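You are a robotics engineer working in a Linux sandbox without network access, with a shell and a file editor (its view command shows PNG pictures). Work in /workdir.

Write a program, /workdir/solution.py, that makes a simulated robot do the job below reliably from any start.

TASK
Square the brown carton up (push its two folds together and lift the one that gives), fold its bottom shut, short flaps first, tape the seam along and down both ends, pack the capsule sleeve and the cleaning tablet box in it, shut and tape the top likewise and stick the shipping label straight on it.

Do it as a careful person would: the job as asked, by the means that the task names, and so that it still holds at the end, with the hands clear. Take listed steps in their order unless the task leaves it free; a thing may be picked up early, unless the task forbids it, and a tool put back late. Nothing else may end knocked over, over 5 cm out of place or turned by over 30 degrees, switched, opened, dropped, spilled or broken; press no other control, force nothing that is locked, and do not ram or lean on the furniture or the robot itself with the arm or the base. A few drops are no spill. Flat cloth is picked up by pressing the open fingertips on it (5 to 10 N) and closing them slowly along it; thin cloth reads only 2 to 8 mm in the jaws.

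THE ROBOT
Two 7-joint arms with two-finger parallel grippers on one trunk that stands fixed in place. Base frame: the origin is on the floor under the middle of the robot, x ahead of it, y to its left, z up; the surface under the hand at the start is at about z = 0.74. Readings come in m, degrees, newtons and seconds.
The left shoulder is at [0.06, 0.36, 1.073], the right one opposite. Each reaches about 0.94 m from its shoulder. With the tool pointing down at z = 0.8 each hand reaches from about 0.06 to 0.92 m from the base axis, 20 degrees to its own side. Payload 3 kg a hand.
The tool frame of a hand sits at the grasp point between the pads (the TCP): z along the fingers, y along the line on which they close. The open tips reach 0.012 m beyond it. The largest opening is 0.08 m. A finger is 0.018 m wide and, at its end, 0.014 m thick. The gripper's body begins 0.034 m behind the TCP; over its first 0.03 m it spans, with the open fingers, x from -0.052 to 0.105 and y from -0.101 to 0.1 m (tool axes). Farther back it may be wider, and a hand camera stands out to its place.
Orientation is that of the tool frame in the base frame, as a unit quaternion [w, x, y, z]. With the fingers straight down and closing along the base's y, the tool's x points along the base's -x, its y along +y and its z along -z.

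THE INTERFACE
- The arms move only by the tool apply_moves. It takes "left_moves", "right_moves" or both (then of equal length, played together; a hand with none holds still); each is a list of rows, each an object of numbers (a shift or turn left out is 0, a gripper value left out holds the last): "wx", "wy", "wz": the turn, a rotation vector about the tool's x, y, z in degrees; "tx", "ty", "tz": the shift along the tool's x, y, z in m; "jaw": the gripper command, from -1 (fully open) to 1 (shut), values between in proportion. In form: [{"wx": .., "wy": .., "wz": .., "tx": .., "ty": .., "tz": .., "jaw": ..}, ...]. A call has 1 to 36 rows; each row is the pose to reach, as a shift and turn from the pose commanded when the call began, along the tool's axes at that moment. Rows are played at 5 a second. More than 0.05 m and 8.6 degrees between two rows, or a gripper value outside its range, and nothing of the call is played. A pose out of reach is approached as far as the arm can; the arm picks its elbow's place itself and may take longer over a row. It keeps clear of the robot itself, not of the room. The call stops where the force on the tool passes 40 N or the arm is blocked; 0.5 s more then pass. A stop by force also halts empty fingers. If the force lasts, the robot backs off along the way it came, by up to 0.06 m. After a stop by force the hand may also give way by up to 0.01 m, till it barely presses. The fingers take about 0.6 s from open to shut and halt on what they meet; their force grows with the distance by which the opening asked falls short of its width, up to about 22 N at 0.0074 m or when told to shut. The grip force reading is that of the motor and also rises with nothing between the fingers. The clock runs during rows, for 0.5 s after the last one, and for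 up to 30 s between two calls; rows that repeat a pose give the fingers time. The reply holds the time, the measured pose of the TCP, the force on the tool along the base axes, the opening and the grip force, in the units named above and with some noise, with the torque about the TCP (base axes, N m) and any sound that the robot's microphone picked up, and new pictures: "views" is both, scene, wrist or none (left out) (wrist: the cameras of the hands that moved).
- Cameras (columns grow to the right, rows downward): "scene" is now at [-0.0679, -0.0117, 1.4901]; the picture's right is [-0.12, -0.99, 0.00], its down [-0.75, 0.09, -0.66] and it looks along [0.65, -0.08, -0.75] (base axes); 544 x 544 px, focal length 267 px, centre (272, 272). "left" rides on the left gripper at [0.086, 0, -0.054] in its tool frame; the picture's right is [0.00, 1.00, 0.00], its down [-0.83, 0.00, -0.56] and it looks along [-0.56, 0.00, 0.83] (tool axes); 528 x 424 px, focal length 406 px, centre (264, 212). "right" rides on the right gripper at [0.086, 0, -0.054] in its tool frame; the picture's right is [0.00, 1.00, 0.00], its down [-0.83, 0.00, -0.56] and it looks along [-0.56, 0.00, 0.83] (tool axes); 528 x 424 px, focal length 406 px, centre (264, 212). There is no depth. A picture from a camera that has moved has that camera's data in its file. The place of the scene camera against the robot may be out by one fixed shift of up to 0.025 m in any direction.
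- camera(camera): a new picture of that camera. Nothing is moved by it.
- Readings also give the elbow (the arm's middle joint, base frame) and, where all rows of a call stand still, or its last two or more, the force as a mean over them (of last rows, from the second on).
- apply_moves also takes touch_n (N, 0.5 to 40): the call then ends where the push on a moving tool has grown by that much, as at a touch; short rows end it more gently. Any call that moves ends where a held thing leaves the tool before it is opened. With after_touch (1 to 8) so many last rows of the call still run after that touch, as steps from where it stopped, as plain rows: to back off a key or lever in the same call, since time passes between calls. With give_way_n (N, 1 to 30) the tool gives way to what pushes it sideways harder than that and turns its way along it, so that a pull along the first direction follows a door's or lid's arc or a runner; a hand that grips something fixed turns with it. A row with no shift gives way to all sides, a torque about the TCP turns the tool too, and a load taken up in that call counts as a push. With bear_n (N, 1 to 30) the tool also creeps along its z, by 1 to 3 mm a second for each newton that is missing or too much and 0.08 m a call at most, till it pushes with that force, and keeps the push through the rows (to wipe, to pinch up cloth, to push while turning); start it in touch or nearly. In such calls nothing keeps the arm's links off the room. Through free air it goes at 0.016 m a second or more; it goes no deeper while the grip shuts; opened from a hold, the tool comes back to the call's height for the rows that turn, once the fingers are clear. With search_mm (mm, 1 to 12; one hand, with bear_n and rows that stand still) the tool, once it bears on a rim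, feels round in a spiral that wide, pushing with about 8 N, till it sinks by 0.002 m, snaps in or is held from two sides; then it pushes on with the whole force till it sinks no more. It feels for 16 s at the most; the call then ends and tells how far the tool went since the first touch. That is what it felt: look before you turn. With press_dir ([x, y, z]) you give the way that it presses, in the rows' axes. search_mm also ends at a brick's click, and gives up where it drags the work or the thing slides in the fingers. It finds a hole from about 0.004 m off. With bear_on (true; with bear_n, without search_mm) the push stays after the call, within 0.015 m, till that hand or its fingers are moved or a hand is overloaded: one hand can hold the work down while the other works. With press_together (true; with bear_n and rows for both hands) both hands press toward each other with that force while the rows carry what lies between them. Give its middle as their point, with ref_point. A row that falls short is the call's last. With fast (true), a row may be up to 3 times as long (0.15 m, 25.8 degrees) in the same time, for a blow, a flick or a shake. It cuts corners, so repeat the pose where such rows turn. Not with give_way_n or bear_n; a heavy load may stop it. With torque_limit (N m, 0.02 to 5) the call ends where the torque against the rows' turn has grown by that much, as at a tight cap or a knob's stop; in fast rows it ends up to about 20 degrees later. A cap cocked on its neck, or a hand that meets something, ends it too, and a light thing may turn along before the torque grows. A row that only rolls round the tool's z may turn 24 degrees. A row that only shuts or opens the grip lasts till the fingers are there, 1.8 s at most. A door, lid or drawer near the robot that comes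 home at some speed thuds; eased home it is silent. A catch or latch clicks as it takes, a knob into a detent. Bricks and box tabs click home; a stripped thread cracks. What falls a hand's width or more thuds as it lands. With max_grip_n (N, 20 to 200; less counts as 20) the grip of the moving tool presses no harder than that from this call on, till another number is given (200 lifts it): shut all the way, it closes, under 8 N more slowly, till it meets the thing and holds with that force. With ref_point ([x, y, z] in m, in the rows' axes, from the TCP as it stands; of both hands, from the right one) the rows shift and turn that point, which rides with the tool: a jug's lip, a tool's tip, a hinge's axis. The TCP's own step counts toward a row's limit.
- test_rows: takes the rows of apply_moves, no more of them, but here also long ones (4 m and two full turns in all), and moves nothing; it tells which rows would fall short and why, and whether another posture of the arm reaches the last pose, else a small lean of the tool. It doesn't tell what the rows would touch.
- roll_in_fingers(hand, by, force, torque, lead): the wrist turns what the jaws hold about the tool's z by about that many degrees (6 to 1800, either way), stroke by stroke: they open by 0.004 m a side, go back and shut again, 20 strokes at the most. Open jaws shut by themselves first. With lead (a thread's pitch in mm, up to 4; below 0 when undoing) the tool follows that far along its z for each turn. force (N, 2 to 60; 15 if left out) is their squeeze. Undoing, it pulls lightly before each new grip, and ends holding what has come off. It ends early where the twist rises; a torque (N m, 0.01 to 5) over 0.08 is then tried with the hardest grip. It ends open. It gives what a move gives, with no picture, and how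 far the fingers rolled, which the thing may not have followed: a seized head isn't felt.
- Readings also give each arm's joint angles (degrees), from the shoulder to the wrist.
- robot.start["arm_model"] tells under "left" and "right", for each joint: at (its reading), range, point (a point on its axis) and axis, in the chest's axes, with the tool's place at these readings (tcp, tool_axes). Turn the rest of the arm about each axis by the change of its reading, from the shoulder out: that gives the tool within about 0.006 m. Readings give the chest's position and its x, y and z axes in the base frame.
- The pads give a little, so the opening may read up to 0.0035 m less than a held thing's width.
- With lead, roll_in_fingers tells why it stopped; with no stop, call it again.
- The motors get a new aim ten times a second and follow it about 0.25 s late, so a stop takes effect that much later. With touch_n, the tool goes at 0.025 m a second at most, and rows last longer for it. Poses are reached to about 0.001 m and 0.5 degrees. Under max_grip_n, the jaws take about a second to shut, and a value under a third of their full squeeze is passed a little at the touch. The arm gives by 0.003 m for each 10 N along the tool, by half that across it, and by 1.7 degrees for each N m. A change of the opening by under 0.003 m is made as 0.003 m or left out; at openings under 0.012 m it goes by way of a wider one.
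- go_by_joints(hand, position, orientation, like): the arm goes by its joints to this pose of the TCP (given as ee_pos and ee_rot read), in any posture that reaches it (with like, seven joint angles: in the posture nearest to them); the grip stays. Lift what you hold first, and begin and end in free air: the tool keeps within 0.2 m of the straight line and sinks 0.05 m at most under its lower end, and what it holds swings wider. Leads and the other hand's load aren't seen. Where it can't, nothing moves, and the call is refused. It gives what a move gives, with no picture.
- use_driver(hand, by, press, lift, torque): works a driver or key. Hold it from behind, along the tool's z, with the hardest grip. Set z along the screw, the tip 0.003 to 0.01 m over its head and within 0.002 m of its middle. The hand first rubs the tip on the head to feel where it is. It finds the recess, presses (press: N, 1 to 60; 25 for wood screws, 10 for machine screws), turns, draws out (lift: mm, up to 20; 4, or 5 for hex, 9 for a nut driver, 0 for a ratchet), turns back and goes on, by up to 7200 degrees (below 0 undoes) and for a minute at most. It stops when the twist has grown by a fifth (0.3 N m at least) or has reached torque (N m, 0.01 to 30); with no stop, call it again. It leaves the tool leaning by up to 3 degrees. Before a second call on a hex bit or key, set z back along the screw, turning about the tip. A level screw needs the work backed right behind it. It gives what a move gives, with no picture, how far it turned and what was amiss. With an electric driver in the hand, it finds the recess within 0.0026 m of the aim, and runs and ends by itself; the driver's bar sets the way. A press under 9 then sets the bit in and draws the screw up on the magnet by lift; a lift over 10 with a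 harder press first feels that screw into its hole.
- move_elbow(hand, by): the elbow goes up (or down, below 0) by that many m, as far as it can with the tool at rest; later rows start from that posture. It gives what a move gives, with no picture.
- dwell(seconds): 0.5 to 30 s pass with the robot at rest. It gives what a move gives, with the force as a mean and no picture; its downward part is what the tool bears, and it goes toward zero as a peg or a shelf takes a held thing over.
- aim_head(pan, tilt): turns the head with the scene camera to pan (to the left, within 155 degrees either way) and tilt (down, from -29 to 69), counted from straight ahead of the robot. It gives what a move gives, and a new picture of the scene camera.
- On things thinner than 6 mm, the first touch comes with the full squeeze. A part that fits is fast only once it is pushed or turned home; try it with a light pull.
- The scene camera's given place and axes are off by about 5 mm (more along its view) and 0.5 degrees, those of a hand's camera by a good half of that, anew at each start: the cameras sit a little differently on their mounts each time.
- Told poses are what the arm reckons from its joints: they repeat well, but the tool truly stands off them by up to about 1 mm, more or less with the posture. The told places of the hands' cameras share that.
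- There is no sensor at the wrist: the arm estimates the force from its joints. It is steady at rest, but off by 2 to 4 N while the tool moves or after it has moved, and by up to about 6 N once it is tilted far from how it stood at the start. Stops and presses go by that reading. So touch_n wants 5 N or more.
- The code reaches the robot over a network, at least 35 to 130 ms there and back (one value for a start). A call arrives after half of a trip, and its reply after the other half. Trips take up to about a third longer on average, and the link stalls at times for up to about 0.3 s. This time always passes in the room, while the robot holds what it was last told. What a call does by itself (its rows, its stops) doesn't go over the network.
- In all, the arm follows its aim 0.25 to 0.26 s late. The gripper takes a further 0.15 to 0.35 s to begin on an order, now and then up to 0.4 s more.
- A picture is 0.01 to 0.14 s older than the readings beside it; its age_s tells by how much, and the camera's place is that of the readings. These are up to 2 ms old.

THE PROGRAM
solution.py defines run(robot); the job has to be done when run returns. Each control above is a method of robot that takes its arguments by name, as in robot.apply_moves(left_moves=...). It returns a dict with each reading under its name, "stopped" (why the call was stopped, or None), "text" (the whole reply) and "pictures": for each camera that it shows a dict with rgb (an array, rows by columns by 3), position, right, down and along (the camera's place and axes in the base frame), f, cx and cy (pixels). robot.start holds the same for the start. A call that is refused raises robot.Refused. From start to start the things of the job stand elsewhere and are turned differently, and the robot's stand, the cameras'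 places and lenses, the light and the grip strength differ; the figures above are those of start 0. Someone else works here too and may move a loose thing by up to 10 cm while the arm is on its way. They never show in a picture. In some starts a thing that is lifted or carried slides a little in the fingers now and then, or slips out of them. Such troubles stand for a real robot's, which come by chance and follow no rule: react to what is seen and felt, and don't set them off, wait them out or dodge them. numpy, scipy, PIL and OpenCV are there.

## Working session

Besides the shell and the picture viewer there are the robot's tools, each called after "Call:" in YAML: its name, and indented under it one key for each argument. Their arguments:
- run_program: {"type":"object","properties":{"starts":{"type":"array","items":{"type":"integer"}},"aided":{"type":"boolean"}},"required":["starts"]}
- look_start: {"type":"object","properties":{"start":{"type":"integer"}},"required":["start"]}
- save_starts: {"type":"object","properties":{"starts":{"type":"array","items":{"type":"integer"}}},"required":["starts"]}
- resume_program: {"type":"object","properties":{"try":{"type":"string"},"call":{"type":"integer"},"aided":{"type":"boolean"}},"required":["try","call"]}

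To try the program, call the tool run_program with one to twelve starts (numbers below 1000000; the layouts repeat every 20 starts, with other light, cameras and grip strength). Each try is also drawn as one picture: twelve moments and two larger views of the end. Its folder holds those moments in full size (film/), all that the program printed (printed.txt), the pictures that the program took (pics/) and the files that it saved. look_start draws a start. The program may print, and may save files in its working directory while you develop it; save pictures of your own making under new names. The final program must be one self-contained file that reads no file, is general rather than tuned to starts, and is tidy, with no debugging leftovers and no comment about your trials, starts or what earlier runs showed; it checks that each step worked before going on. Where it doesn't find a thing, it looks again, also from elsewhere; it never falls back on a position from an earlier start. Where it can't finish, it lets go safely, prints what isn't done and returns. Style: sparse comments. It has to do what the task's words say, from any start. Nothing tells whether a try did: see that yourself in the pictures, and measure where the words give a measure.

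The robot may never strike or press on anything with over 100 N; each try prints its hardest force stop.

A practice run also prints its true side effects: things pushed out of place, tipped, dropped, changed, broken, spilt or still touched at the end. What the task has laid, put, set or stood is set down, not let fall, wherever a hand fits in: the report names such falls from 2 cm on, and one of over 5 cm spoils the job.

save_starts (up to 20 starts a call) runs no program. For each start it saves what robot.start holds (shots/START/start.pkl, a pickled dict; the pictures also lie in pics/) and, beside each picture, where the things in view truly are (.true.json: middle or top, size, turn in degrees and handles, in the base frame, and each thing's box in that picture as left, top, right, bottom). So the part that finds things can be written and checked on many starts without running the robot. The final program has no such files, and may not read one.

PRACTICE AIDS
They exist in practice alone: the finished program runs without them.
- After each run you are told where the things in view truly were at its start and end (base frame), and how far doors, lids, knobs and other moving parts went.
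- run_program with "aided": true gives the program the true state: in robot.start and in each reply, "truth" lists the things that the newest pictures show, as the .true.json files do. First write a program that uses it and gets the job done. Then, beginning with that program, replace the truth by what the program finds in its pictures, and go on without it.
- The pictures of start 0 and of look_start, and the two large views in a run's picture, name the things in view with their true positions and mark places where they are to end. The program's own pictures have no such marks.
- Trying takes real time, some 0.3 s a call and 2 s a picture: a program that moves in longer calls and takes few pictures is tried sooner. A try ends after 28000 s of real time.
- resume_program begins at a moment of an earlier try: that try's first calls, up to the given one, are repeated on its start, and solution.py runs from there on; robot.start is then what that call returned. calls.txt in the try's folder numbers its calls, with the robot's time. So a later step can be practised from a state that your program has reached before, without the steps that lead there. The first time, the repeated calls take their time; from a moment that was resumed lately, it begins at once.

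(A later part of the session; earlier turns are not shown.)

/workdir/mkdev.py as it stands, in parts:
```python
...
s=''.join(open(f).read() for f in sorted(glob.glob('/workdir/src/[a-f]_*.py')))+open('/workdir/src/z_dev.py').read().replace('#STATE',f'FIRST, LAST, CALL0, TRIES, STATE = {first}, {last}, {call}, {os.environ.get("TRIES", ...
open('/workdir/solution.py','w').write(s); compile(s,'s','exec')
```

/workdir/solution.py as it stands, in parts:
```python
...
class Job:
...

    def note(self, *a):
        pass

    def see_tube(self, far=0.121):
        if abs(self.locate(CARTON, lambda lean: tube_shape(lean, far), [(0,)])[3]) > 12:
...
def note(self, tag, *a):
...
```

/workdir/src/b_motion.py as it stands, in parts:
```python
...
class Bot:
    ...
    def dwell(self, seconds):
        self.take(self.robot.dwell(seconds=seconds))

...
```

Call:
run_program:
  starts: [315,319,307,301]
  aided: true

```text
start 315: the program ran to its end; ended at 1044 s after 413 calls; force stops 0; side effects: cleaning tablet box was let fall 3 cm into its place; picture: runs/107_start315/film.png
truly, at the start (base frame, m): capsule sleeve middle [0.592, -0.025, 0.76], turned -98.0 degrees; brown carton inside top [0.351, -0.081, 0.813], turned -100.0 degrees; cleaning tablet box middle [0.608, -0.246, 0.757], turned 132.0 degrees; shipping label middle [0.494, 0.165, 0.815], turned -65.0 degrees; label feeder middle [0.518, 0.176, 0.777], turned -65.0 degrees; long dark post middle [0.565, 0.405, 0.832], turned -90.0 degrees; red tape gun middle [0.436, -0.408, 0.769], turned 2.0 degrees; long dark post middle [0.565, 0.455, 0.832], turned -90.0 degrees; brown carton back top flap middle [0.456, -0.242, 0.751], turned to 0.0 degrees (shut 90.0, open 0.0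); brass thumb nut middle [0.485, 0.41, 0.75], turned -90.0 degrees; brown carton back wall middle [0.37, -0.227, 0.751], turned to 178.0 degrees (shut 90.0, open 0.0); leaflet middle [0.79, -0.16, 0.873], turned -87.0 degrees; short pale post middle [0.565, 0.505, 0.818], turned -90.0 degrees; folded orange t-shirt middle [0.472, -0.635, 0.791], turned -90.0 degrees; brown carton left top flap middle [0.481, -0.073, 0.748], turned to 0.0 degrees (shut 90.0, open 0.0); post rack middle [0.565, 0.48, 0.758], turned -90.0 degrees
truly, at the end (base frame, m): brown carton middle [0.501, -0.14, 0.792], turned -90.0 degrees; shipping label middle [0.456, -0.139, 0.845], turned 1.0 degrees; long dark post middle [0.565, 0.405, 0.832], turned -90.0 degrees; red tape gun middle [0.438, -0.409, 0.769], turned 2.0 degrees; long dark post middle [0.565, 0.455, 0.832], turned -90.0 degrees; folded orange t-shirt middle [0.472, -0.635, 0.791], turned -90.0 degrees; brass thumb nut middle [0.485, 0.41, 0.75], turned -90.0 degrees; brown carton right top flap middle [0.429, -0.205, 0.839], turned to 90.0 degrees (shut 90.0, open 0.0); short pale post middle [0.565, 0.505, 0.818], turned -90.0 degrees; brass thumb nut middle [0.485, 0.465, 0.75], turned -90.0 degrees; brown carton right wall middle [0.429, -0.241, 0.792], turned to 89.8 degrees (shut 90.0, open 0.0); folded orange t-shirt middle [0.472, -0.64, 0.771], turned -89.0 degrees; pale shelf middle [0.37, 0.52, 0.745], turned -90.0 degrees; label feeder middle [0.518, 0.176, 0.777], turned -65.0 degrees; folded orange t-shirt middle [0.471, -0.633, 0.75], turned -91.0 degrees; short pale post middle [0.565, 0.555, 0.818], turned -90.0 degrees
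truly, parts that move: brown carton back top flap turns from 90 (shut) to 0 (open) degrees: 0 at the start, -111.5 to 90.3 on the way, 90.3 at the end; brown carton back wall turns from 90 (shut) to 0 (open) degrees: 178 at the start, 47.7 to 178 on the way, 90.2 at the end; brown carton left top flap turns from 90 (shut) to 0 (open) degrees: 0 at the start, 0 to 135.6 on the way, 90 at the end; brown carton front top flap turns from 90 (shut) to 0 (open) degrees: 0 at the start, -111.2 to 90.3 on the way, 90.3 at the end; brown carton back bottom flap turns from 90 (shut) to 0 (open) degrees: 0 at the start, 0 to 90.4 on the way, 90 at the end; brown carton right wall turns from 90 (shut) to 0 (open) degrees: 2 at the start, 2 to 89.9 on the way, 89.8 at the end; brown carton right bottom flap turns from 90 (shut) to 0 (open) degrees: -0 at the start, -0 to 92.5 on the way, 89.7 at the end; brown carton right top flap turns from 90 (shut) to 0 (open) degrees: -0 at the start, -1.5 to 135.6 on the way, 90 at the end
END 16

start 319: the program ran to its end; ended at 948 s after 358 calls; force stops 0; side effects: capsule sleeve was let fall 2 cm into its place; cleaning tablet box was let fall 3 cm into its place; picture: runs/107_start319/film.png
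truly, at the start (base frame, m): capsule sleeve middle [0.706, 0.147, 0.76], turned -70.0 degrees; brown carton inside top [0.446, 0.037, 0.813], turned -67.0 degrees; cleaning tablet box middle [0.697, -0.166, 0.757], turned 49.0 degrees; shipping label middle [0.539, 0.261, 0.815], turned -57.0 degrees; label feeder middle [0.561, 0.275, 0.777], turned -57.0 degrees; long dark post middle [0.665, 0.505, 0.832], turned -90.0 degrees; long dark post middle [0.665, 0.555, 0.832], turned -90.0 degrees; brass thumb nut middle [0.585, 0.51, 0.75], turned -90.0 degrees; brown carton back wall middle [0.542, -0.074, 0.751], turned to 178.0 degrees (shut 90.0, open 0.0); brown carton back bottom flap middle [0.463, -0.108, 0.751], turned to 0.0 degrees (shut 90.0, open 0.0); brown carton left top flap middle [0.551, 0.115, 0.748], turned to 0.0 degrees (shut 90.0, open 0.0); red tape gun middle [0.576, -0.333, 0.769], turned 3.0 degrees; brown carton back top flap middle [0.622, -0.04, 0.751], turned to 0.0 degrees (shut 90.0, open 0.0); short pale post middle [0.665, 0.605, 0.818], turned -90.0 degrees; brown carton front top flap middle [0.566, 0.089, 0.742], turned to 0.0 degrees (shut 90.0, open 0.0); post rack middle [0.665, 0.58, 0.758], turned -90.0 degrees
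truly, at the end (base frame, m): brown carton middle [0.493, -0.061, 0.794], turned -90.0 degrees; shipping label middle [0.45, -0.06, 0.846], turned 0.0 degrees; folded orange t-shirt middle [0.572, -0.537, 0.791], turned -89.0 degrees; label feeder middle [0.561, 0.275, 0.777], turned -57.0 degrees; folded orange t-shirt middle [0.572, -0.541, 0.771], turned -89.0 degrees; folded orange t-shirt middle [0.57, -0.535, 0.75], turned -91.0 degrees; red tape gun middle [0.58, -0.337, 0.769], turned 4.0 degrees; brown carton right top flap middle [0.42, -0.127, 0.84], turned to 89.7 degrees (shut 90.0, open 0.0); brown carton right wall middle [0.421, -0.163, 0.793], turned to 89.8 degrees (shut 90.0, open 0.0); long dark post middle [0.665, 0.555, 0.832], turned -90.0 degrees; pale shelf middle [0.47, 0.62, 0.745], turned -90.0 degrees; brown carton left wall middle [0.421, 0.041, 0.793], turned to 89.8 degrees (shut 90.0, open 0.0); brown carton left top flap middle [0.421, 0.005, 0.84], turned to 89.7 degrees (shut 90.0, open 0.0)
truly, parts that move: brown carton back wall turns from 90 (shut) to 0 (open) degrees: 178 at the start, 48 to 178 on the way, 90.2 at the end; brown carton back bottom flap turns from 90 (shut) to 0 (open) degrees: 0 at the start, 0 to 90.3 on the way, 89.4 at the end; brown carton left top flap turns from 90 (shut) to 0 (open) degrees: 0 at the start, 0 to 136 on the way, 89.7 at the end; brown carton back top flap turns from 90 (shut) to 0 (open) degrees: 0 at the start, -111.9 to 90 on the way, 89.8 at the end; brown carton front top flap turns from 90 (shut) to 0 (open) degrees: 0 at the start, -112.7 to 90.2 on the way, 89.8 at the end; brown carton left wall turns from 90 (shut) to 0 (open) degrees: 2 at the start, 2 to 132 on the way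, 89.8 at the end; brown carton left bottom flap turns from 90 (shut) to 0 (open) degrees: 0 at the start, 0 to 151.7 on the way, 89.6 at the end; brown carton front bottom flap turns from 90 (shut) to 0 (open) degrees: 0 at the start, 0 to 90.4 on the way, 89.4 at the end
END 16

start 307: the program ran to its end; ended at 957 s after 382 calls; force stops 0; side effects: none; picture: runs/107_start307/film.png
truly, at the start (base frame, m): capsule sleeve middle [0.584, 0.012, 0.76], turned -70.0 degrees; brown carton inside top [0.341, -0.098, 0.813], turned -79.0 degrees; cleaning tablet box middle [0.628, -0.201, 0.757], turned -69.0 degrees; shipping label middle [0.424, 0.202, 0.815], turned -102.0 degrees; red tape gun middle [0.443, -0.42, 0.769], turned 4.0 degrees; brown carton back top flap middle [0.497, -0.21, 0.751], turned to 0.0 degrees (shut 90.0, open 0.0); label feeder middle [0.449, 0.196, 0.777], turned -102.0 degrees; brown carton back wall middle [0.412, -0.227, 0.751], turned to 178.0 degrees (shut 90.0, open 0.0); leaflet middle [0.806, -0.017, 0.873], turned -97.0 degrees; brown carton left top flap middle [0.46, -0.044, 0.748], turned to 0.0 degrees (shut 90.0, open 0.0); long dark post middle [0.565, 0.405, 0.832], turned -90.0 degrees; brown carton back bottom flap middle [0.327, -0.243, 0.751], turned to 0.0 degrees (shut 90.0, open 0.0); brown carton left wall middle [0.379, -0.06, 0.748], turned to 2.0 degrees (shut 90.0, open 0.0); folded orange t-shirt middle [0.471, -0.635, 0.791], turned -90.0 degrees; folded orange t-shirt middle [0.472, -0.64, 0.771], turned -89.0 degrees; long dark post middle [0.565, 0.455, 0.832], turned -90.0 degrees
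truly, at the end (base frame, m): brown carton middle [0.516, -0.123, 0.792], turned -94.0 degrees; shipping label middle [0.472, -0.117, 0.845], turned -3.0 degrees; long dark post middle [0.565, 0.405, 0.832], turned -90.0 degrees; long dark post middle [0.565, 0.455, 0.832], turned -90.0 degrees; red tape gun middle [0.447, -0.414, 0.769], turned 6.0 degrees; folded orange t-shirt middle [0.471, -0.635, 0.791], turned -90.0 degrees; label feeder middle [0.449, 0.196, 0.777], turned -102.0 degrees; short pale post middle [0.565, 0.505, 0.818], turned -90.0 degrees; brass thumb nut middle [0.485, 0.465, 0.75], turned -90.0 degrees; folded orange t-shirt middle [0.472, -0.64, 0.771], turned -89.0 degrees; pale shelf middle [0.37, 0.52, 0.745], turned -90.0 degrees; brown carton right top flap middle [0.44, -0.184, 0.839], turned to 90.0 degrees (shut 90.0, open 0.0); brown carton right wall middle [0.437, -0.22, 0.792], turned to 89.8 degrees (shut 90.0, open 0.0); folded orange t-shirt middle [0.47, -0.633, 0.75], turned -91.0 degrees; short pale post middle [0.565, 0.555, 0.818], turned -90.0 degrees; post rack middle [0.565, 0.48, 0.758], turned -90.0 degrees
truly, parts that move: brown carton back top flap turns from 90 (shut) to 0 (open) degrees: 0 at the start, -111.4 to 90.3 on the way, 90.3 at the end; brown carton back wall turns from 90 (shut) to 0 (open) degrees: 178 at the start, 47.3 to 178 on the way, 90.2 at the end; brown carton left top flap turns from 90 (shut) to 0 (open) degrees: 0 at the start, 0 to 135.8 on the way, 90 at the end; brown carton back bottom flap turns from 90 (shut) to 0 (open) degrees: 0 at the start, 0 to 90.4 on the way, 90 at the end; brown carton left wall turns from 90 (shut) to 0 (open) degrees: 2 at the start, 2 to 132.7 on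 the way, 89.8 at the end; brown carton right bottom flap turns from 90 (shut) to 0 (open) degrees: -0 at the start, -0 to 92.8 on the way, 89.8 at the end; brown carton right wall turns from 90 (shut) to 0 (open) degrees: 2 at the start, 2 to 89.9 on the way, 89.8 at the end; brown carton right top flap turns from 90 (shut) to 0 (open) degrees: -0 at the start, -0.7 to 135.8 on the way, 90 at the end
END 16

start 301: the program ran to its end; ended at 993 s after 379 calls; force stops 0; side effects: cleaning tablet box was let fall 3 cm into its place; picture: runs/107_start301/film.png
truly, at the start (base frame, m): capsule sleeve middle [0.601, 0.11, 0.76], turned -64.0 degrees; brown carton inside top [0.351, 0.055, 0.813], turned -68.0 degrees; cleaning tablet box middle [0.61, -0.183, 0.757], turned -57.0 degrees; shipping label middle [0.474, 0.31, 0.815], turned -96.0 degrees; long dark post middle [0.565, 0.455, 0.832], turned -90.0 degrees; red tape gun middle [0.421, -0.337, 0.769], turned 2.0 degrees; brown carton right top flap middle [0.533, -0.054, 0.744], turned to -0.0 degrees (shut 90.0, open 0.0); brown carton back wall middle [0.445, -0.058, 0.751], turned to 178.0 degrees (shut 90.0, open 0.0); brown carton back top flap middle [0.525, -0.025, 0.751], turned to 0.0 degrees (shut 90.0, open 0.0); label feeder middle [0.5, 0.307, 0.777], turned -96.0 degrees; long dark post middle [0.565, 0.505, 0.832], turned -90.0 degrees; brown carton back bottom flap middle [0.365, -0.09, 0.751], turned to 0.0 degrees (shut 90.0, open 0.0); leaflet middle [0.801, -0.138, 0.873], turned -97.0 degrees; short pale post middle [0.565, 0.555, 0.818], turned -90.0 degrees; brass thumb nut middle [0.485, 0.46, 0.75], turned -90.0 degrees; brass thumb nut middle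 [0.485, 0.515, 0.75], turned -90.0 degrees
truly, at the end (base frame, m): brown carton middle [0.498, -0.037, 0.792], turned -90.0 degrees; shipping label middle [0.452, -0.033, 0.845], turned 0.0 degrees; folded orange t-shirt middle [0.472, -0.585, 0.791], turned -90.0 degrees; long dark post middle [0.565, 0.455, 0.832], turned -90.0 degrees; label feeder middle [0.5, 0.308, 0.777], turned -96.0 degrees; red tape gun middle [0.423, -0.336, 0.769], turned 3.0 degrees; long dark post middle [0.565, 0.505, 0.832], turned -90.0 degrees; folded orange t-shirt middle [0.472, -0.59, 0.771], turned -89.0 degrees; folded orange t-shirt middle [0.471, -0.583, 0.75], turned -91.0 degrees; short pale post middle [0.565, 0.555, 0.818], turned -90.0 degrees; pale shelf middle [0.37, 0.57, 0.745], turned -90.0 degrees; post rack middle [0.565, 0.53, 0.758], turned -90.0 degrees; short pale post middle [0.565, 0.605, 0.818], turned -90.0 degrees; brown carton left top flap middle [0.426, 0.029, 0.839], turned to 90.0 degrees (shut 90.0, open 0.0); brown carton left wall middle [0.426, 0.064, 0.792], turned to 89.8 degrees (shut 90.0, open 0.0); brown carton right wall middle [0.426, -0.139, 0.792], turned to 89.8 degrees (shut 90.0, open 0.0)
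truly, parts that move: brown carton right top flap turns from 90 (shut) to 0 (open) degrees: -0 at the start, -0.2 to 135.9 on the way, 90 at the end; brown carton back wall turns from 90 (shut) to 0 (open) degrees: 178 at the start, 47.2 to 178 on the way, 90.2 at the end; brown carton back top flap turns from 90 (shut) to 0 (open) degrees: 0 at the start, -112.1 to 90.3 on the way, 90.3 at the end; brown carton back bottom flap turns from 90 (shut) to 0 (open) degrees: 0 at the start, 0 to 90.4 on the way, 90 at the end; brown carton left top flap turns from 90 (shut) to 0 (open) degrees: 0 at the start, 0 to 135.9 on the way, 90 at the end; brown carton left wall turns from 90 (shut) to 0 (open) degrees: 2 at the start, 2 to 132.8 on the way, 89.8 at the end; brown carton left bottom flap turns from 90 (shut) to 0 (open) degrees: 0 at the start, 0 to 149.7 on the way, 89.7 at the end; brown carton front top flap turns from 90 (shut) to 0 (open) degrees: 0 at the start, -111.9 to 90.3 on the way, 90.3 at the end
END 16
```

```bash
cd /workdir && cp -r src src_ctx12a; for s in 315 319 307 301; do echo == $s; f=$(find runs/107_start$s -name log.txt); grep -E "tails|TROUBLE|MOVED|SLID|leant|lab |!" $f | cut -c1-160; grep -E "^  J" $f | awk '{print $NF, $(NF-2)}' | sort -n | head -2; done
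cat > mkfinal.py <<'E'
#!/usr/bin/env python
import glob,re
s=''.join(open(f).read() for f in sorted(glob.glob('/workdir/src/[a-g]_*.py')))
s=s.replace('    def note(self, *a):\n        pass\n\n','')
s=re.sub(r'^ *self\.note\(.*\n','',s,flags=re.M)
assert 'note' not in s
open('/workdir/solution.py','w').write(s.rstrip()+'\n'); compile(s,'s','exec'); print(len(s.splitlines()),'lines')
E
chmod +x mkfinal.py
```

```text
== 315
  ! 102 stopped in row 14 (left hand): the force on the tool changed by as much as was asked; the commanded 
  SLID 200 gun [-37.  17.  12.] [-39.  13.  10.] 85.0 90
  SLID 202 gun [-39.  13.  10.] [-38.  17.  12.] 2.0 1
  tails [0.42 0.409]
  SLID 264 cap [45.  0. 43.] [54. -1. 31.] 87.0 16
  tails [0.388 0.35 ]
  lab 0.495 0.165 [24.4] m0.93 err 1 -0 -0.6 
  confirm lab [-4 2 0] 0.9645
  ! refused go_by_joints right it found no way there; nothing moved
  lab 0.456 -0.139 [91.] m0.99 err -0 0 0.0 
0.04 1.02
0.05 1.01
== 319
  SLID 19 tab [-2. -3. 12.] [-1. -4. 19.] 90.0 0
  ! 47 stopped in row 12 (left hand): the force on the tool changed by as much as was asked; the commanded 
  ! 123 stopped in row 10 (right hand): the force on the tool changed by as much as was asked; the commanded
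  tails [0.54 0.343]
  SLID 209 cap [45.  0. 42.] [52.  0. 31.] 88.0 16
  ! 227 stopped in row 11 (right hand): the force on the tool changed by as much as was asked; the commanded
  ! 282 stopped in row 10 (right hand): the force on the tool changed by as much as was asked; the commanded
  tails [0.513 0.314]
  lab 0.539 0.261 [33.1] m0.94 err -0 -0 0.1 
  confirm lab [-1 -2 0] 0.9604
  ! refused go_by_joints right it found no way there; nothing moved
  lab 0.449 -0.060 [89.8] m0.98 err -1 0 -0.2 
0.03 1.02
0.04 1.02
== 307
  ! 75 stopped in row 15 (left hand): the force on the tool changed by as much as was asked; the commanded 
  SLID 174 gun [-36.  17.  12.] [-39.  14.  11.] 83.0 91
  tails [0.602 0.271]
  SLID 237 cap [46. -1. 43.] [54.  0. 31.] -94.0 16
  tails [0.49 0.342]
  lab 0.425 0.201 [-11.7] m0.95 err 1 -1 0.3 
  confirm lab [-1 2 0] 0.9534
  lab 0.473 -0.117 [87.2] m0.99 err 1 -0 0.2 
0.03 1.02
0.07 1.01
== 301
  ! 66 stopped in row 14 (left hand): the force on the tool changed by as much as was asked; the commanded 
  tails [0.544 0.262]
  SLID 233 cap [45.  0. 43.] [53.  0. 31.] -92.0 16
  ! 246 stopped in row 11 (left hand): the force on the tool changed by as much as was asked; the commanded 
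  tails [0.546 0.292]
  lab 0.473 0.309 [-6.3] m0.95 err -1 -1 -0.3 
  confirm lab [2 0 0] 0.9419
  lab 0.451 -0.034 [90.3] m0.99 err -1 -1 0.3 
0.03 1.02
0.05 1.01
```

View /workdir/runs/107_start315/film.png

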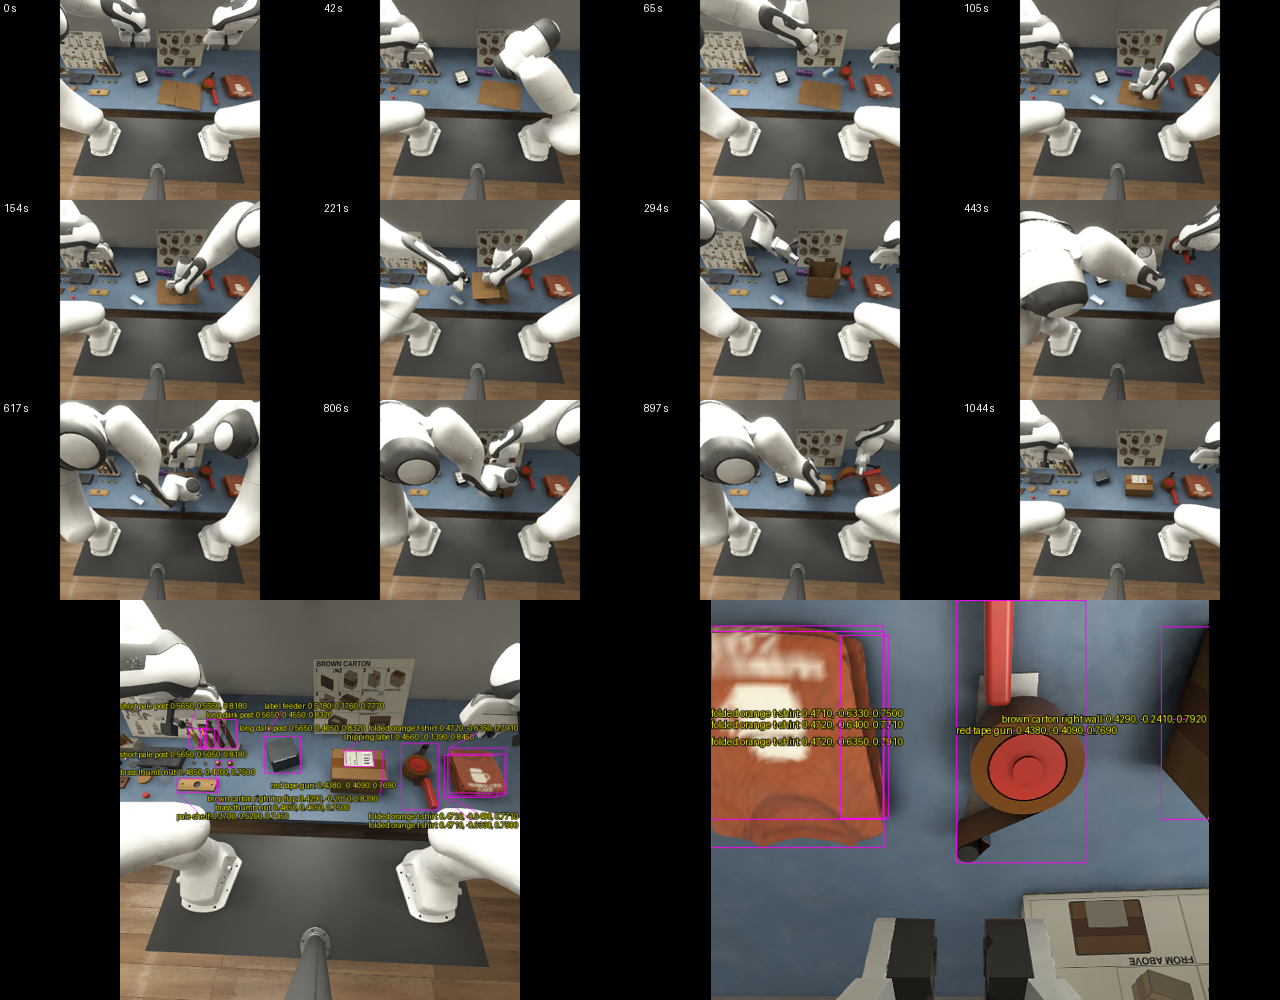

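```bash
cd /workdir && ./mkfinal.py && tail -15 solution.py
```

```text
1444 lines
        with contextlib.suppress(Failed):
            check()
            return True
        return False


def run(robot):
    job = Job(robot)
    plan, done = job.steps(), 0
    try:
        while done < len(plan) and job.carry_out(plan[max(0, done - 1)], plan[done]):
            done += 1
    finally:
        job.withdraw()
        print("Not done: " + "; ".join(step.what for step in plan[done:]) if done < len(plan) else "The job is done.")
```

Call:
run_program:
  starts: [1018,1016]

```text
start 1018: the program ran to its end; ended at 947 s after 362 calls; force stops 0; side effects: capsule sleeve was let fall 2 cm into its place; cleaning tablet box was let fall 3 cm into its place; picture: runs/108_start1018/film.png
truly, at the start (base frame, m): capsule sleeve middle [0.475, 0.128, 0.76], turned 164.0 degrees; brown carton inside top [0.435, -0.134, 0.813], turned -84.0 degrees; cleaning tablet box middle [0.711, -0.261, 0.757], turned 133.0 degrees; shipping label middle [0.664, 0.19, 0.815], turned -90.0 degrees; brown carton back top flap middle [0.581, -0.259, 0.751], turned to 0.0 degrees (shut 90.0, open 0.0); brown carton back wall middle [0.495, -0.268, 0.751], turned to 178.0 degrees (shut 90.0, open 0.0); label feeder middle [0.69, 0.19, 0.777], turned -90.0 degrees; long dark post middle [0.665, 0.355, 0.832], turned -90.0 degrees; brown carton back bottom flap middle [0.409, -0.277, 0.751], turned to 0.0 degrees (shut 90.0, open 0.0); red tape gun middle [0.602, -0.477, 0.769], turned -1.0 degrees; long dark post middle [0.665, 0.405, 0.832], turned -90.0 degrees; brown carton front top flap middle [0.566, -0.119, 0.742], turned to 0.0 degrees (shut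 90.0, open 0.0); brass thumb nut middle [0.585, 0.36, 0.75], turned -90.0 degrees; brown carton left top flap middle [0.558, -0.09, 0.748], turned to 0.0 degrees (shut 90.0, open 0.0); brown carton left wall middle [0.477, -0.099, 0.748], turned to 2.0 degrees (shut 90.0, open 0.0); brown carton front bottom flap middle [0.394, -0.138, 0.742], turned to 0.0 degrees (shut 90.0, open 0.0)
truly, at the end (base frame, m): brown carton middle [0.508, -0.18, 0.792], turned -90.0 degrees; shipping label middle [0.463, -0.174, 0.845], turned 0.0 degrees; brown carton right top flap middle [0.435, -0.246, 0.839], turned to 90.0 degrees (shut 90.0, open 0.0); brown carton right wall middle [0.435, -0.281, 0.792], turned to 89.8 degrees (shut 90.0, open 0.0); pale shelf middle [0.47, 0.47, 0.745], turned -90.0 degrees; brown carton back top flap middle [0.4, -0.179, 0.843], turned to 90.3 degrees (shut 90.0, open 0.0); long dark post middle [0.665, 0.355, 0.832], turned -90.0 degrees; brown carton front top flap middle [0.472, -0.18, 0.843], turned to 90.3 degrees (shut 90.0, open 0.0); long dark post middle [0.665, 0.405, 0.832], turned -90.0 degrees; red tape gun middle [0.608, -0.475, 0.769], turned 0.0 degrees; brown carton back wall middle [0.364, -0.179, 0.792], turned to 90.2 degrees (shut 90.0, open 0.0); short pale post middle [0.665, 0.455, 0.818], turned -90.0 degrees; folded orange t-shirt middle [0.572, -0.685, 0.791], turned -90.0 degrees; small carafe middle [0.495, 0.615, 0.774], turned -90.0 degrees; folded orange t-shirt middle [0.572, -0.69, 0.771], turned -89.0 degrees; brown carton left top flap middle [0.436, -0.113, 0.839], turned to 90.0 degrees (shut 90.0, open 0.0)
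truly, parts that move: brown carton back top flap turns from 90 (shut) to 0 (open) degrees: 0 at the start, -111.7 to 90.3 on the way, 90.3 at the end; brown carton back wall turns from 90 (shut) to 0 (open) degrees: 178 at the start, 47.5 to 178 on the way, 90.2 at the end; brown carton back bottom flap turns from 90 (shut) to 0 (open) degrees: 0 at the start, 0 to 90.4 on the way, 90 at the end; brown carton front top flap turns from 90 (shut) to 0 (open) degrees: 0 at the start, -112.2 to 90.3 on the way, 90.3 at the end; brown carton left top flap turns from 90 (shut) to 0 (open) degrees: 0 at the start, 0 to 135.1 on the way, 90 at the end; brown carton left wall turns from 90 (shut) to 0 (open) degrees: 2 at the start, 2 to 132.5 on the way, 89.8 at the end; brown carton front bottom flap turns from 90 (shut) to 0 (open) degrees: 0 at the start, 0 to 90.4 on the way, 90 at the end; brown carton left bottom flap turns from 90 (shut) to 0 (open) degrees: 0 at the start, 0 to 150.1 on the way, 89.7 at the end
The job is done.

start 1016: the program ran to its end; ended at 442 s after 205 calls; force stops 0; side effects: tape gun on the floor; picture: runs/108_start1016/film.png
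truly, at the start (base frame, m): capsule sleeve middle [0.713, 0.102, 0.76], turned 95.0 degrees; brown carton inside top [0.461, 0.026, 0.813], turned -110.0 degrees; cleaning tablet box middle [0.661, -0.162, 0.757], turned -107.0 degrees; shipping label middle [0.593, 0.273, 0.815], turned -94.0 degrees; long dark post middle [0.665, 0.455, 0.832], turned -90.0 degrees; label feeder middle [0.619, 0.272, 0.777], turned -94.0 degrees; long dark post middle [0.665, 0.505, 0.832], turned -90.0 degrees; brass thumb nut middle [0.585, 0.46, 0.75], turned -90.0 degrees; short pale post middle [0.665, 0.555, 0.818], turned -90.0 degrees; brass thumb nut middle [0.585, 0.515, 0.75], turned -90.0 degrees; brown carton back top flap middle [0.536, -0.15, 0.751], turned to 0.0 degrees (shut 90.0, open 0.0); post rack middle [0.665, 0.53, 0.758], turned -90.0 degrees; red tape gun middle [0.551, -0.324, 0.769], turned -9.0 degrees; brown carton back wall middle [0.455, -0.121, 0.751], turned to 178.0 degrees (shut 90.0, open 0.0); short pale post middle [0.665, 0.605, 0.818], turned -90.0 degrees; steel collar middle [0.585, 0.575, 0.744], turned -90.0 degrees
truly, at the end (base frame, m): brown carton middle [0.35, -0.033, 0.861], turned -96.0 degrees; capsule sleeve middle [0.713, 0.102, 0.76], turned 95.0 degrees; brown carton inside top [0.422, -0.041, 0.906], turned -96.0 degrees; cleaning tablet box middle [0.661, -0.162, 0.757], turned -107.0 degrees; shipping label middle [0.593, 0.273, 0.815], turned -94.0 degrees; folded orange t-shirt middle [0.572, -0.585, 0.791], turned -90.0 degrees; folded orange t-shirt middle [0.572, -0.59, 0.771], turned -89.0 degrees; brown carton left bottom flap middle [0.427, 0.021, 0.908], turned to 89.6 degrees (shut 90.0, open 0.0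); long dark post middle [0.665, 0.455, 0.832], turned -90.0 degrees; label feeder middle [0.619, 0.272, 0.777], turned -94.0 degrees; brown carton right bottom flap middle [0.415, -0.111, 0.907], turned to 92.4 degrees (shut 90.0, open 0.0); brass thumb nut middle [0.585, 0.46, 0.75], turned -90.0 degrees; folded orange t-shirt middle [0.571, -0.583, 0.75], turned -91.0 degrees; pale shelf middle [0.47, 0.57, 0.745], turned -90.0 degrees; brass thumb nut middle [0.585, 0.515, 0.75], turned -90.0 degrees; brown carton front bottom flap middle [0.379, -0.036, 0.934], turned to 53.2 degrees (shut 90.0, open 0.0)
truly, parts that move: brown carton back top flap turns from 90 (shut) to 0 (open) degrees: 0 at the start, 0 to 1 on the way, 0.4 at the end; brown carton back wall turns from 90 (shut) to 0 (open) degrees: 178 at the start, 47.4 to 178 on the way, 92.8 at the end; brown carton left bottom flap turns from 90 (shut) to 0 (open) degrees: 0 at the start, 0 to 147.8 on the way, 89.6 at the end; brown carton front bottom flap turns from 90 (shut) to 0 (open) degrees: 0 at the start, -0.7 to 90.3 on the way, 53.2 at the end; brown carton left wall turns from 90 (shut) to 0 (open) degrees: 2 at the start, 2 to 132.6 on the way, 87.2 at the end; brown carton back bottom flap turns from 90 (shut) to 0 (open) degrees: 0 at the start, -0.8 to 90.3 on the way, 53.2 at the end; brown carton right top flap turns from 90 (shut) to 0 (open) degrees: -0 at the start, -0 to -0 on the way, 0 at the end; brown carton right wall turns from 90 (shut) to 0 (open) degrees: 2 at the start, 2 to 132.6 on the way, 87.2 at the end
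Trouble in the step 'tape the bottom': the arm was stopped: stopped in row 24 (right hand): the held thing left the tool; the commanded pose is now the measured one
Trouble in the step 'tape the bottom': the tape gun wasn't found
Trouble in the step 'tape the bottom': the tape gun wasn't found
Trouble in the step 'tape the bottom': the tape gun wasn't found
Trouble in the step 'tape the bottom': the tape gun wasn't found
Not done: tape the bottom; lay the carton on its side; stand it upright; spread the top's long flaps; pack the capsule sleeve; pack the tablet box; fold the top's short flaps; fold the top's long flaps; tape the top; stick the label on
```

```bash
cd /workdir; ls runs/108_start1016 runs/108_start1016/film; grep -n "" runs/108_start1016/calls.txt | sed -n 135,175p | cut -c1-220; ls runs/108_start1016/pics | tail -30
```

```text
runs/108_start1016:
calls.txt
film
film.png
pics
printed.txt
solution.py

runs/108_start1016/film:
00_0s.png
01_22s.png
02_41s.png
03_65s.png
04_89s.png
05_131s.png
06_165s.png
07_210s.png
08_261s.png
09_331s.png
10_389s.png
11_442s.png
135:135 341.0 s apply_moves
136:136 341.0 s camera
137:137 342.7 s apply_moves
138:138 344.0 s apply_moves
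139:139 345.4 s go_by_joints
140:140 346.6 s apply_moves
141:141 346.7 s camera
142:142 348.4 s apply_moves
143:143 351.3 s apply_moves
144:144 351.4 s camera
145:145 354.3 s apply_moves
146:146 355.6 s apply_moves
147:147 357.4 s go_by_joints
148:148 359.6 s apply_moves
149:149 359.7 s camera
150:150 363.1 s apply_moves
151:151 363.1 s camera
152:152 365.6 s apply_moves
153:153 365.6 s camera
154:154 368.4 s apply_moves
155:155 370.0 s apply_moves
156:156 370.1 s camera
157:157 371.8 s apply_moves
158:158 373.1 s apply_moves
159:159 374.5 s go_by_joints
160:160 375.7 s apply_moves
161:161 375.8 s camera
162:162 377.5 s apply_moves
163:163 380.4 s apply_moves
164:164 380.5 s camera
165:165 383.5 s apply_moves
166:166 384.8 s apply_moves
167:167 386.6 s go_by_joints
168:168 388.8 s apply_moves
169:169 388.9 s camera
170:170 392.2 s apply_moves
171:171 392.3 s camera
172:172 394.7 s apply_moves
173:173 394.8 s camera
174:174 397.4 s apply_moves
175:175 399.1 s apply_moves
187_right.json
187_right.png
192_left.json
192_left.png
195_right.json
195_right.png
201_left.json
201_left.png
203_left.json
203_left.png
205_left.json
205_left.png
208_right.json
208_right.png
213_left.json
213_left.png
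217_right.json
217_right.png
222_left.json
222_left.png
224_left.json
224_left.png
226_left.json
226_left.png
229_right.json
229_right.png
235_left.json
235_left.png
238_right.json
238_right.png
```

View /workdir/runs/108_start1016/film.png

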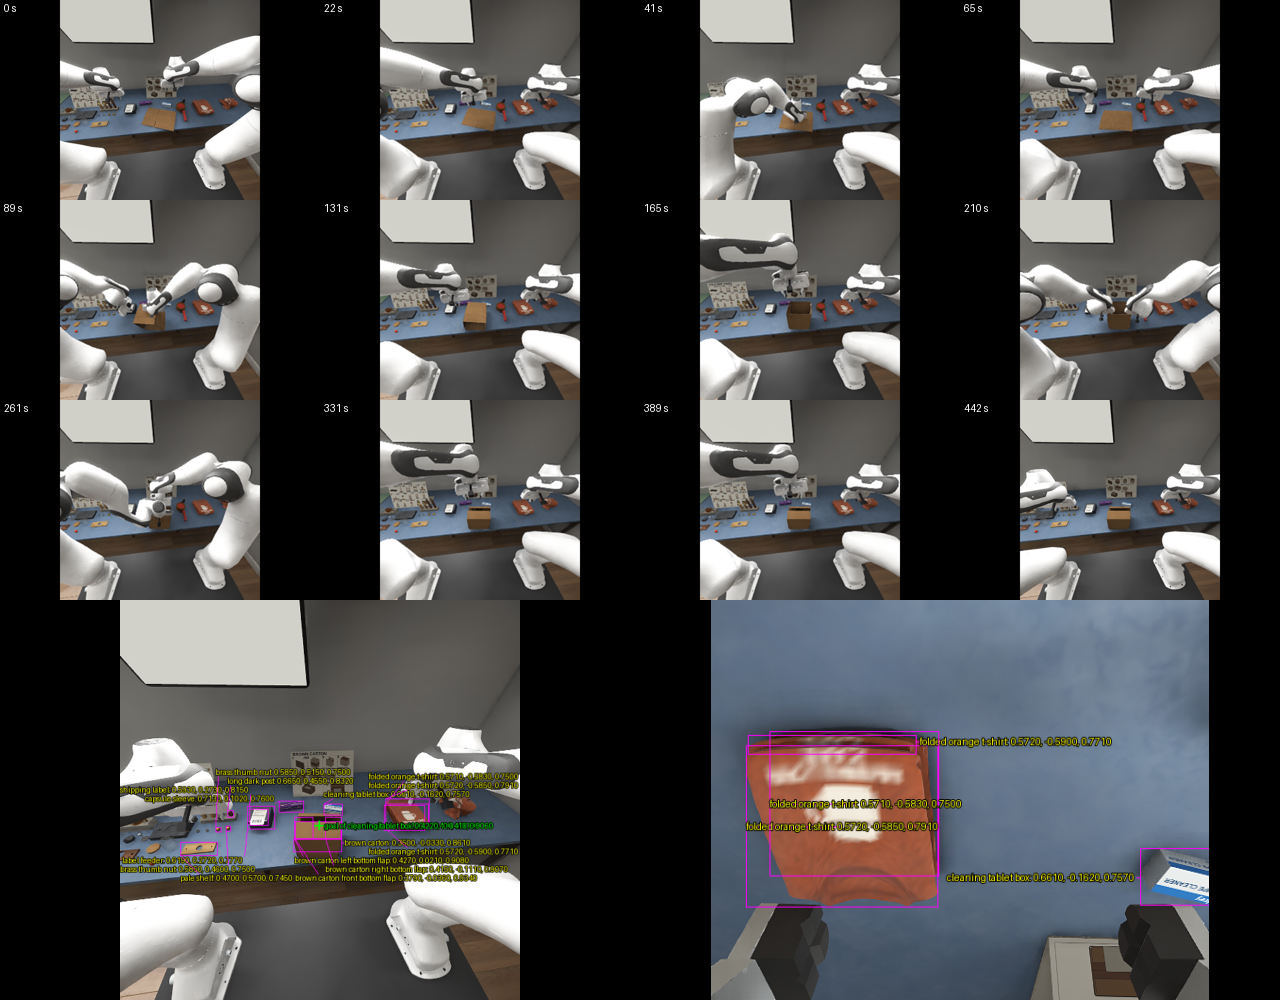

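```bash
cd /workdir && sed -n 100,126p runs/108_start1016/calls.txt | cut -c1-220; grep -n -B12 -A14 -E "left the tool" runs/106_start216/log.txt runs/100_start121/log.txt 2>/dev/null | cut -c1-220 | head -90
```

```text
100 274.9 s camera
101 278.7 s apply_moves
102 280.9 s apply_moves
103 281.0 s camera
104 283.3 s apply_moves
105 284.5 s apply_moves
106 286.3 s go_by_joints
107 288.3 s apply_moves
108 288.4 s camera
109 289.9 s apply_moves
110 292.3 s apply_moves
111 294.1 s apply_moves
112 295.4 s apply_moves
113 297.0 s go_by_joints
114 298.6 s apply_moves
115 300.6 s apply_moves
116 300.7 s camera
117 303.4 s apply_moves
118 305.8 s apply_moves
119 308.4 s apply_moves
120 314.1 s apply_moves
121 316.3 s apply_moves
122 317.5 s apply_moves
123 320.1 s go_by_joints
124 321.3 s apply_moves
125 325.1 s apply_moves
126 326.4 s apply_moves
runs/106_start216/log.txt-93-  J 271 r -15 -38 -2 156 -1 62 -16 > 21 -15 -10 141 -3 53 -168 low 1.02 lamp 0.95
runs/106_start216/log.txt-94-  confirm car [ 1 -3 -1] 0.9469
runs/106_start216/log.txt-95-  J 282 r 22 19 9 97 12 90 -152 > -16 -38 -1 156 -1 63 -16 low 1.02 lamp 0.03
runs/106_start216/log.txt-96-  car 0.426 -0.044 [ 0.3 85.  47. ] m0.90 err 1 -2 0.1 bt43 bw90 lb90 lt86 lw90
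runs/106_start216/log.txt-97-14 tape the top t736 c285
runs/106_start216/log.txt-98-  J 287 l 58 -9 -12 130 15 65 35 > -3 -42 2 158 2 64 -2 low 1.04 lamp 0.10
runs/106_start216/log.txt-99-  tap 0.459 -0.325 [-9.3] m0.78 err 1 1 -0.3 
runs/106_start216/log.txt-100-  J 293 l -2 -42 2 158 2 64 -2 > 78 -36 -53 158 -49 25 21 low 1.01 lamp 0.18
runs/106_start216/log.txt-101-  confirm car [0 2 0] 0.8173
runs/106_start216/log.txt-102-  hold [ 67 24 -8 133 40 -6 -25] [ 1 0 10] 0.2000
runs/106_start216/log.txt-103-  J 300 r -15 -38 -2 156 -2 62 -16 > 4 -23 0 154 -8 32 19 low 1.02 lamp 0.95
runs/106_start216/log.txt-104-  confirm tap [-0.75 0.  0. ] 0.7977
runs/106_start216/log.txt:105:  ! 306 stopped in row 4 (right hand): the held thing left the tool; the commanded pose is now the measured 
runs/106_start216/log.txt-106-  TROUBLE c306 ['tape', 'take_gun', 'move', 'move_all', 'play', 'take']
runs/106_start216/log.txt-107-[(array([ 0.428, -0.099,  0.863]), [67.0, 24.1, -8.5, 133.2, 39.5, -6.0, -24.7]), (array([ 0.529, -0.334,  0.891]), [-2.8, 3.2, 2.8, 153.0, -24.2, 7.2, 32.7])]
runs/106_start216/log.txt-108-  J 311 l 117 0 -66 136 -12 16 17 > -2 -42 2 158 2 64 -2 low 1.00 lamp 0.13
runs/106_start216/log.txt-109-  J 315 l -2 -42 2 158 2 64 -2 > 35 -22 -2 142 13 69 23 low 1.04 lamp 0.13
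runs/106_start216/log.txt-110-  car 0.422 -0.038 [ 3.4 81.  47.8] m0.91 err 0 -1 0.1 bt44 bw90 lt86 lw90
runs/106_start216/log.txt-111-  tap 0.454 -0.329 [-7.3] m0.63 err 2 1 -0.3 
runs/106_start216/log.txt-112-  tap 0.454 -0.329 [-7.5] m0.79 err 2 1 -0.5 
runs/106_start216/log.txt-113-  J 325 l 16 -43 -15 158 -11 65 10 > 82 -40 -57 157 -58 29 30 low 1.02 lamp 0.17
runs/106_start216/log.txt-114-  confirm car [0 2 0] 0.8321
runs/106_start216/log.txt-115-  hold [ 71 24 -12 135 35 -6 -17] [ 2 2 10] 0.0000
runs/106_start216/log.txt-116-  confirm tap [-2 0 0] 0.8648
runs/106_start216/log.txt-117-  gun [ 28 63 27 51 28 122 57] 32.6000
runs/106_start216/log.txt-118-  roll [-1 1 -3] heard: rip
runs/106_start216/log.txt-119-  roll [ 2 -4 -2] heard: rip, rip
--
runs/100_start121/log.txt-25-  car 0.422 -0.057 [-1.4 85.   0.5] m0.90 err 1 1 -0.0 bb0 bw91 lb92 lw89
runs/100_start121/log.txt-26-5 fold the bottom's long f t231 c87
runs/100_start121/log.txt-27-  J 89 l 45 -10 2 132 17 65 35 > 45 -42 2 168 -27 38 66 low 1.02 lamp 0.15
runs/100_start121/log.txt-28-  peek 93 [3 1 1] 0.90 [-6 -2 8] 0.95
runs/100_start121/log.txt-29-  car 0.424 -0.057 [-1.4 85.  55.2] m0.95 err 2 2 0.2 bb52 bw91 lb91 lw89
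runs/100_start121/log.txt-30-6 tape the bottom t286 c102
runs/100_start121/log.txt-31-  J 104 l 48 -10 -2 131 16 65 36 > -2 -42 2 158 2 64 -2 low 1.04 lamp 0.11
runs/100_start121/log.txt-32-  tap 0.326 -0.357 [2.8] m0.87 err -2 1 0.8 
runs/100_start121/log.txt-33-  J 110 l -2 -42 2 158 2 64 -2 > 56 -32 -27 159 -16 23 -4 low 1.04 lamp 0.18
runs/100_start121/log.txt-34-  peek 113 [ 0.   0.75 -0.375] 0.80 [0. 0. 0.] 0.00
runs/100_start121/log.txt-35-  J 118 r -9 -39 -7 156 -5 63 -13 > -5 -39 7 166 8 35 -7 low 1.02 lamp 0.95
runs/100_start121/log.txt-36-  confirm tap [2 0 0] 0.7903
runs/100_start121/log.txt:37:  ! 124 stopped in row 4 (right hand): the held thing left the tool; the commanded pose is now the measured 
runs/100_start121/log.txt-38-  TROUBLE c124 ['tape', 'take_gun', 'move', 'move_all', 'play', 'take']
runs/100_start121/log.txt-39-[(array([ 0.425, -0.112,  0.932]), [66.1, 14.0, -13.7, 135.8, -2.4, 2.2, 9.7]), (array([ 0.389, -0.355,  0.87 ]), [-55.1, -26.7, 77.9, 168.7, 90.7, 19.4, -65.1])]
runs/100_start121/log.txt-40-  J 129 l 69 1 -17 135 -9 16 13 > -2 -42 2 158 2 64 -2 low 1.01 lamp 0.14
runs/100_start121/log.txt-41-  J 132 r -40 -64 44 169 53 58 -39 > -16 -38 -2 156 -1 62 -17 low 1.02 lamp 0.95
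runs/100_start121/log.txt-42-  J 135 l -2 -42 2 158 2 64 -2 > 38 -24 -4 144 13 69 25 low 1.04 lamp 0.14
runs/100_start121/log.txt-43-  car 0.420 -0.051 [ 1.2 85.  56. ] m0.93 err 2 2 -0.2 bb53 bt1 bw93 lb91 lw87
runs/100_start121/log.txt-44-  J 139 l 41 -9 5 130 18 65 34 > -3 -42 2 158 2 64 -2 low 1.04 lamp 0.11
runs/100_start121/log.txt-45-  tap 0.324 -0.361 [5.] m0.69 err -3 0 1.0 
runs/100_start121/log.txt-46-  tap 0.324 -0.361 [4.8] m0.86 err -3 0 0.8 
runs/100_start121/log.txt-47-  J 147 l -3 -42 2 158 2 64 -2 > 59 -33 -30 159 -22 24 4 low 1.04 lamp 0.17
runs/100_start121/log.txt-48-  peek 150 [ 0.  -0.75  0.375] 0.75 [0. 0. 0.] 0.00
runs/100_start121/log.txt-49-  confirm tap [-2 0 0] 0.8441
runs/100_start121/log.txt-50-  roll [ 0 5 -4] 
runs/100_start121/log.txt-51-  roll [ 0 1 -4] 
```

View /workdir/runs/108_start1016/film/08_261s.png

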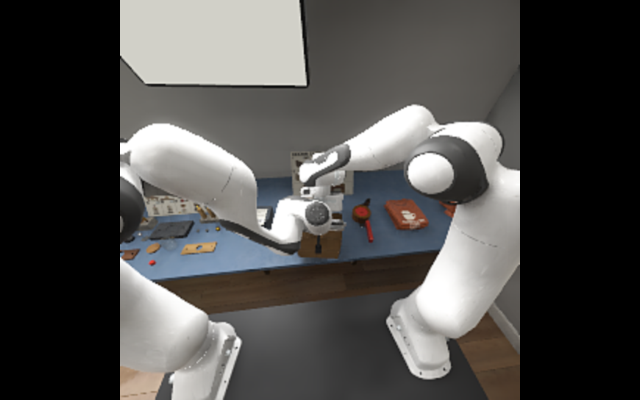

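```bash
cd /workdir && cat > solution.py <<'E'
import numpy as np
def show(r):
    print(r["text"][:900] if "text" in r else "")
    for t in r.get("truth", []):
        if "gun" in t["name"] or t["name"] == "brown carton":
            print(t["name"], t["centre"], t.get("yaw"), t.get("tilt"))
def run(robot):
    show(robot.start)
    for c in ("right", "left", "scene"):
        r = robot.camera(camera=c)
        for t in r.get("truth", []):
            if "gun" in t["name"]:
                print(c, t["name"], t["centre"], t.get("yaw"), t.get("tilt"))
    print(robot.dwell(seconds=0.5)["text"][-300:])
E
```

```text
(no output)
```

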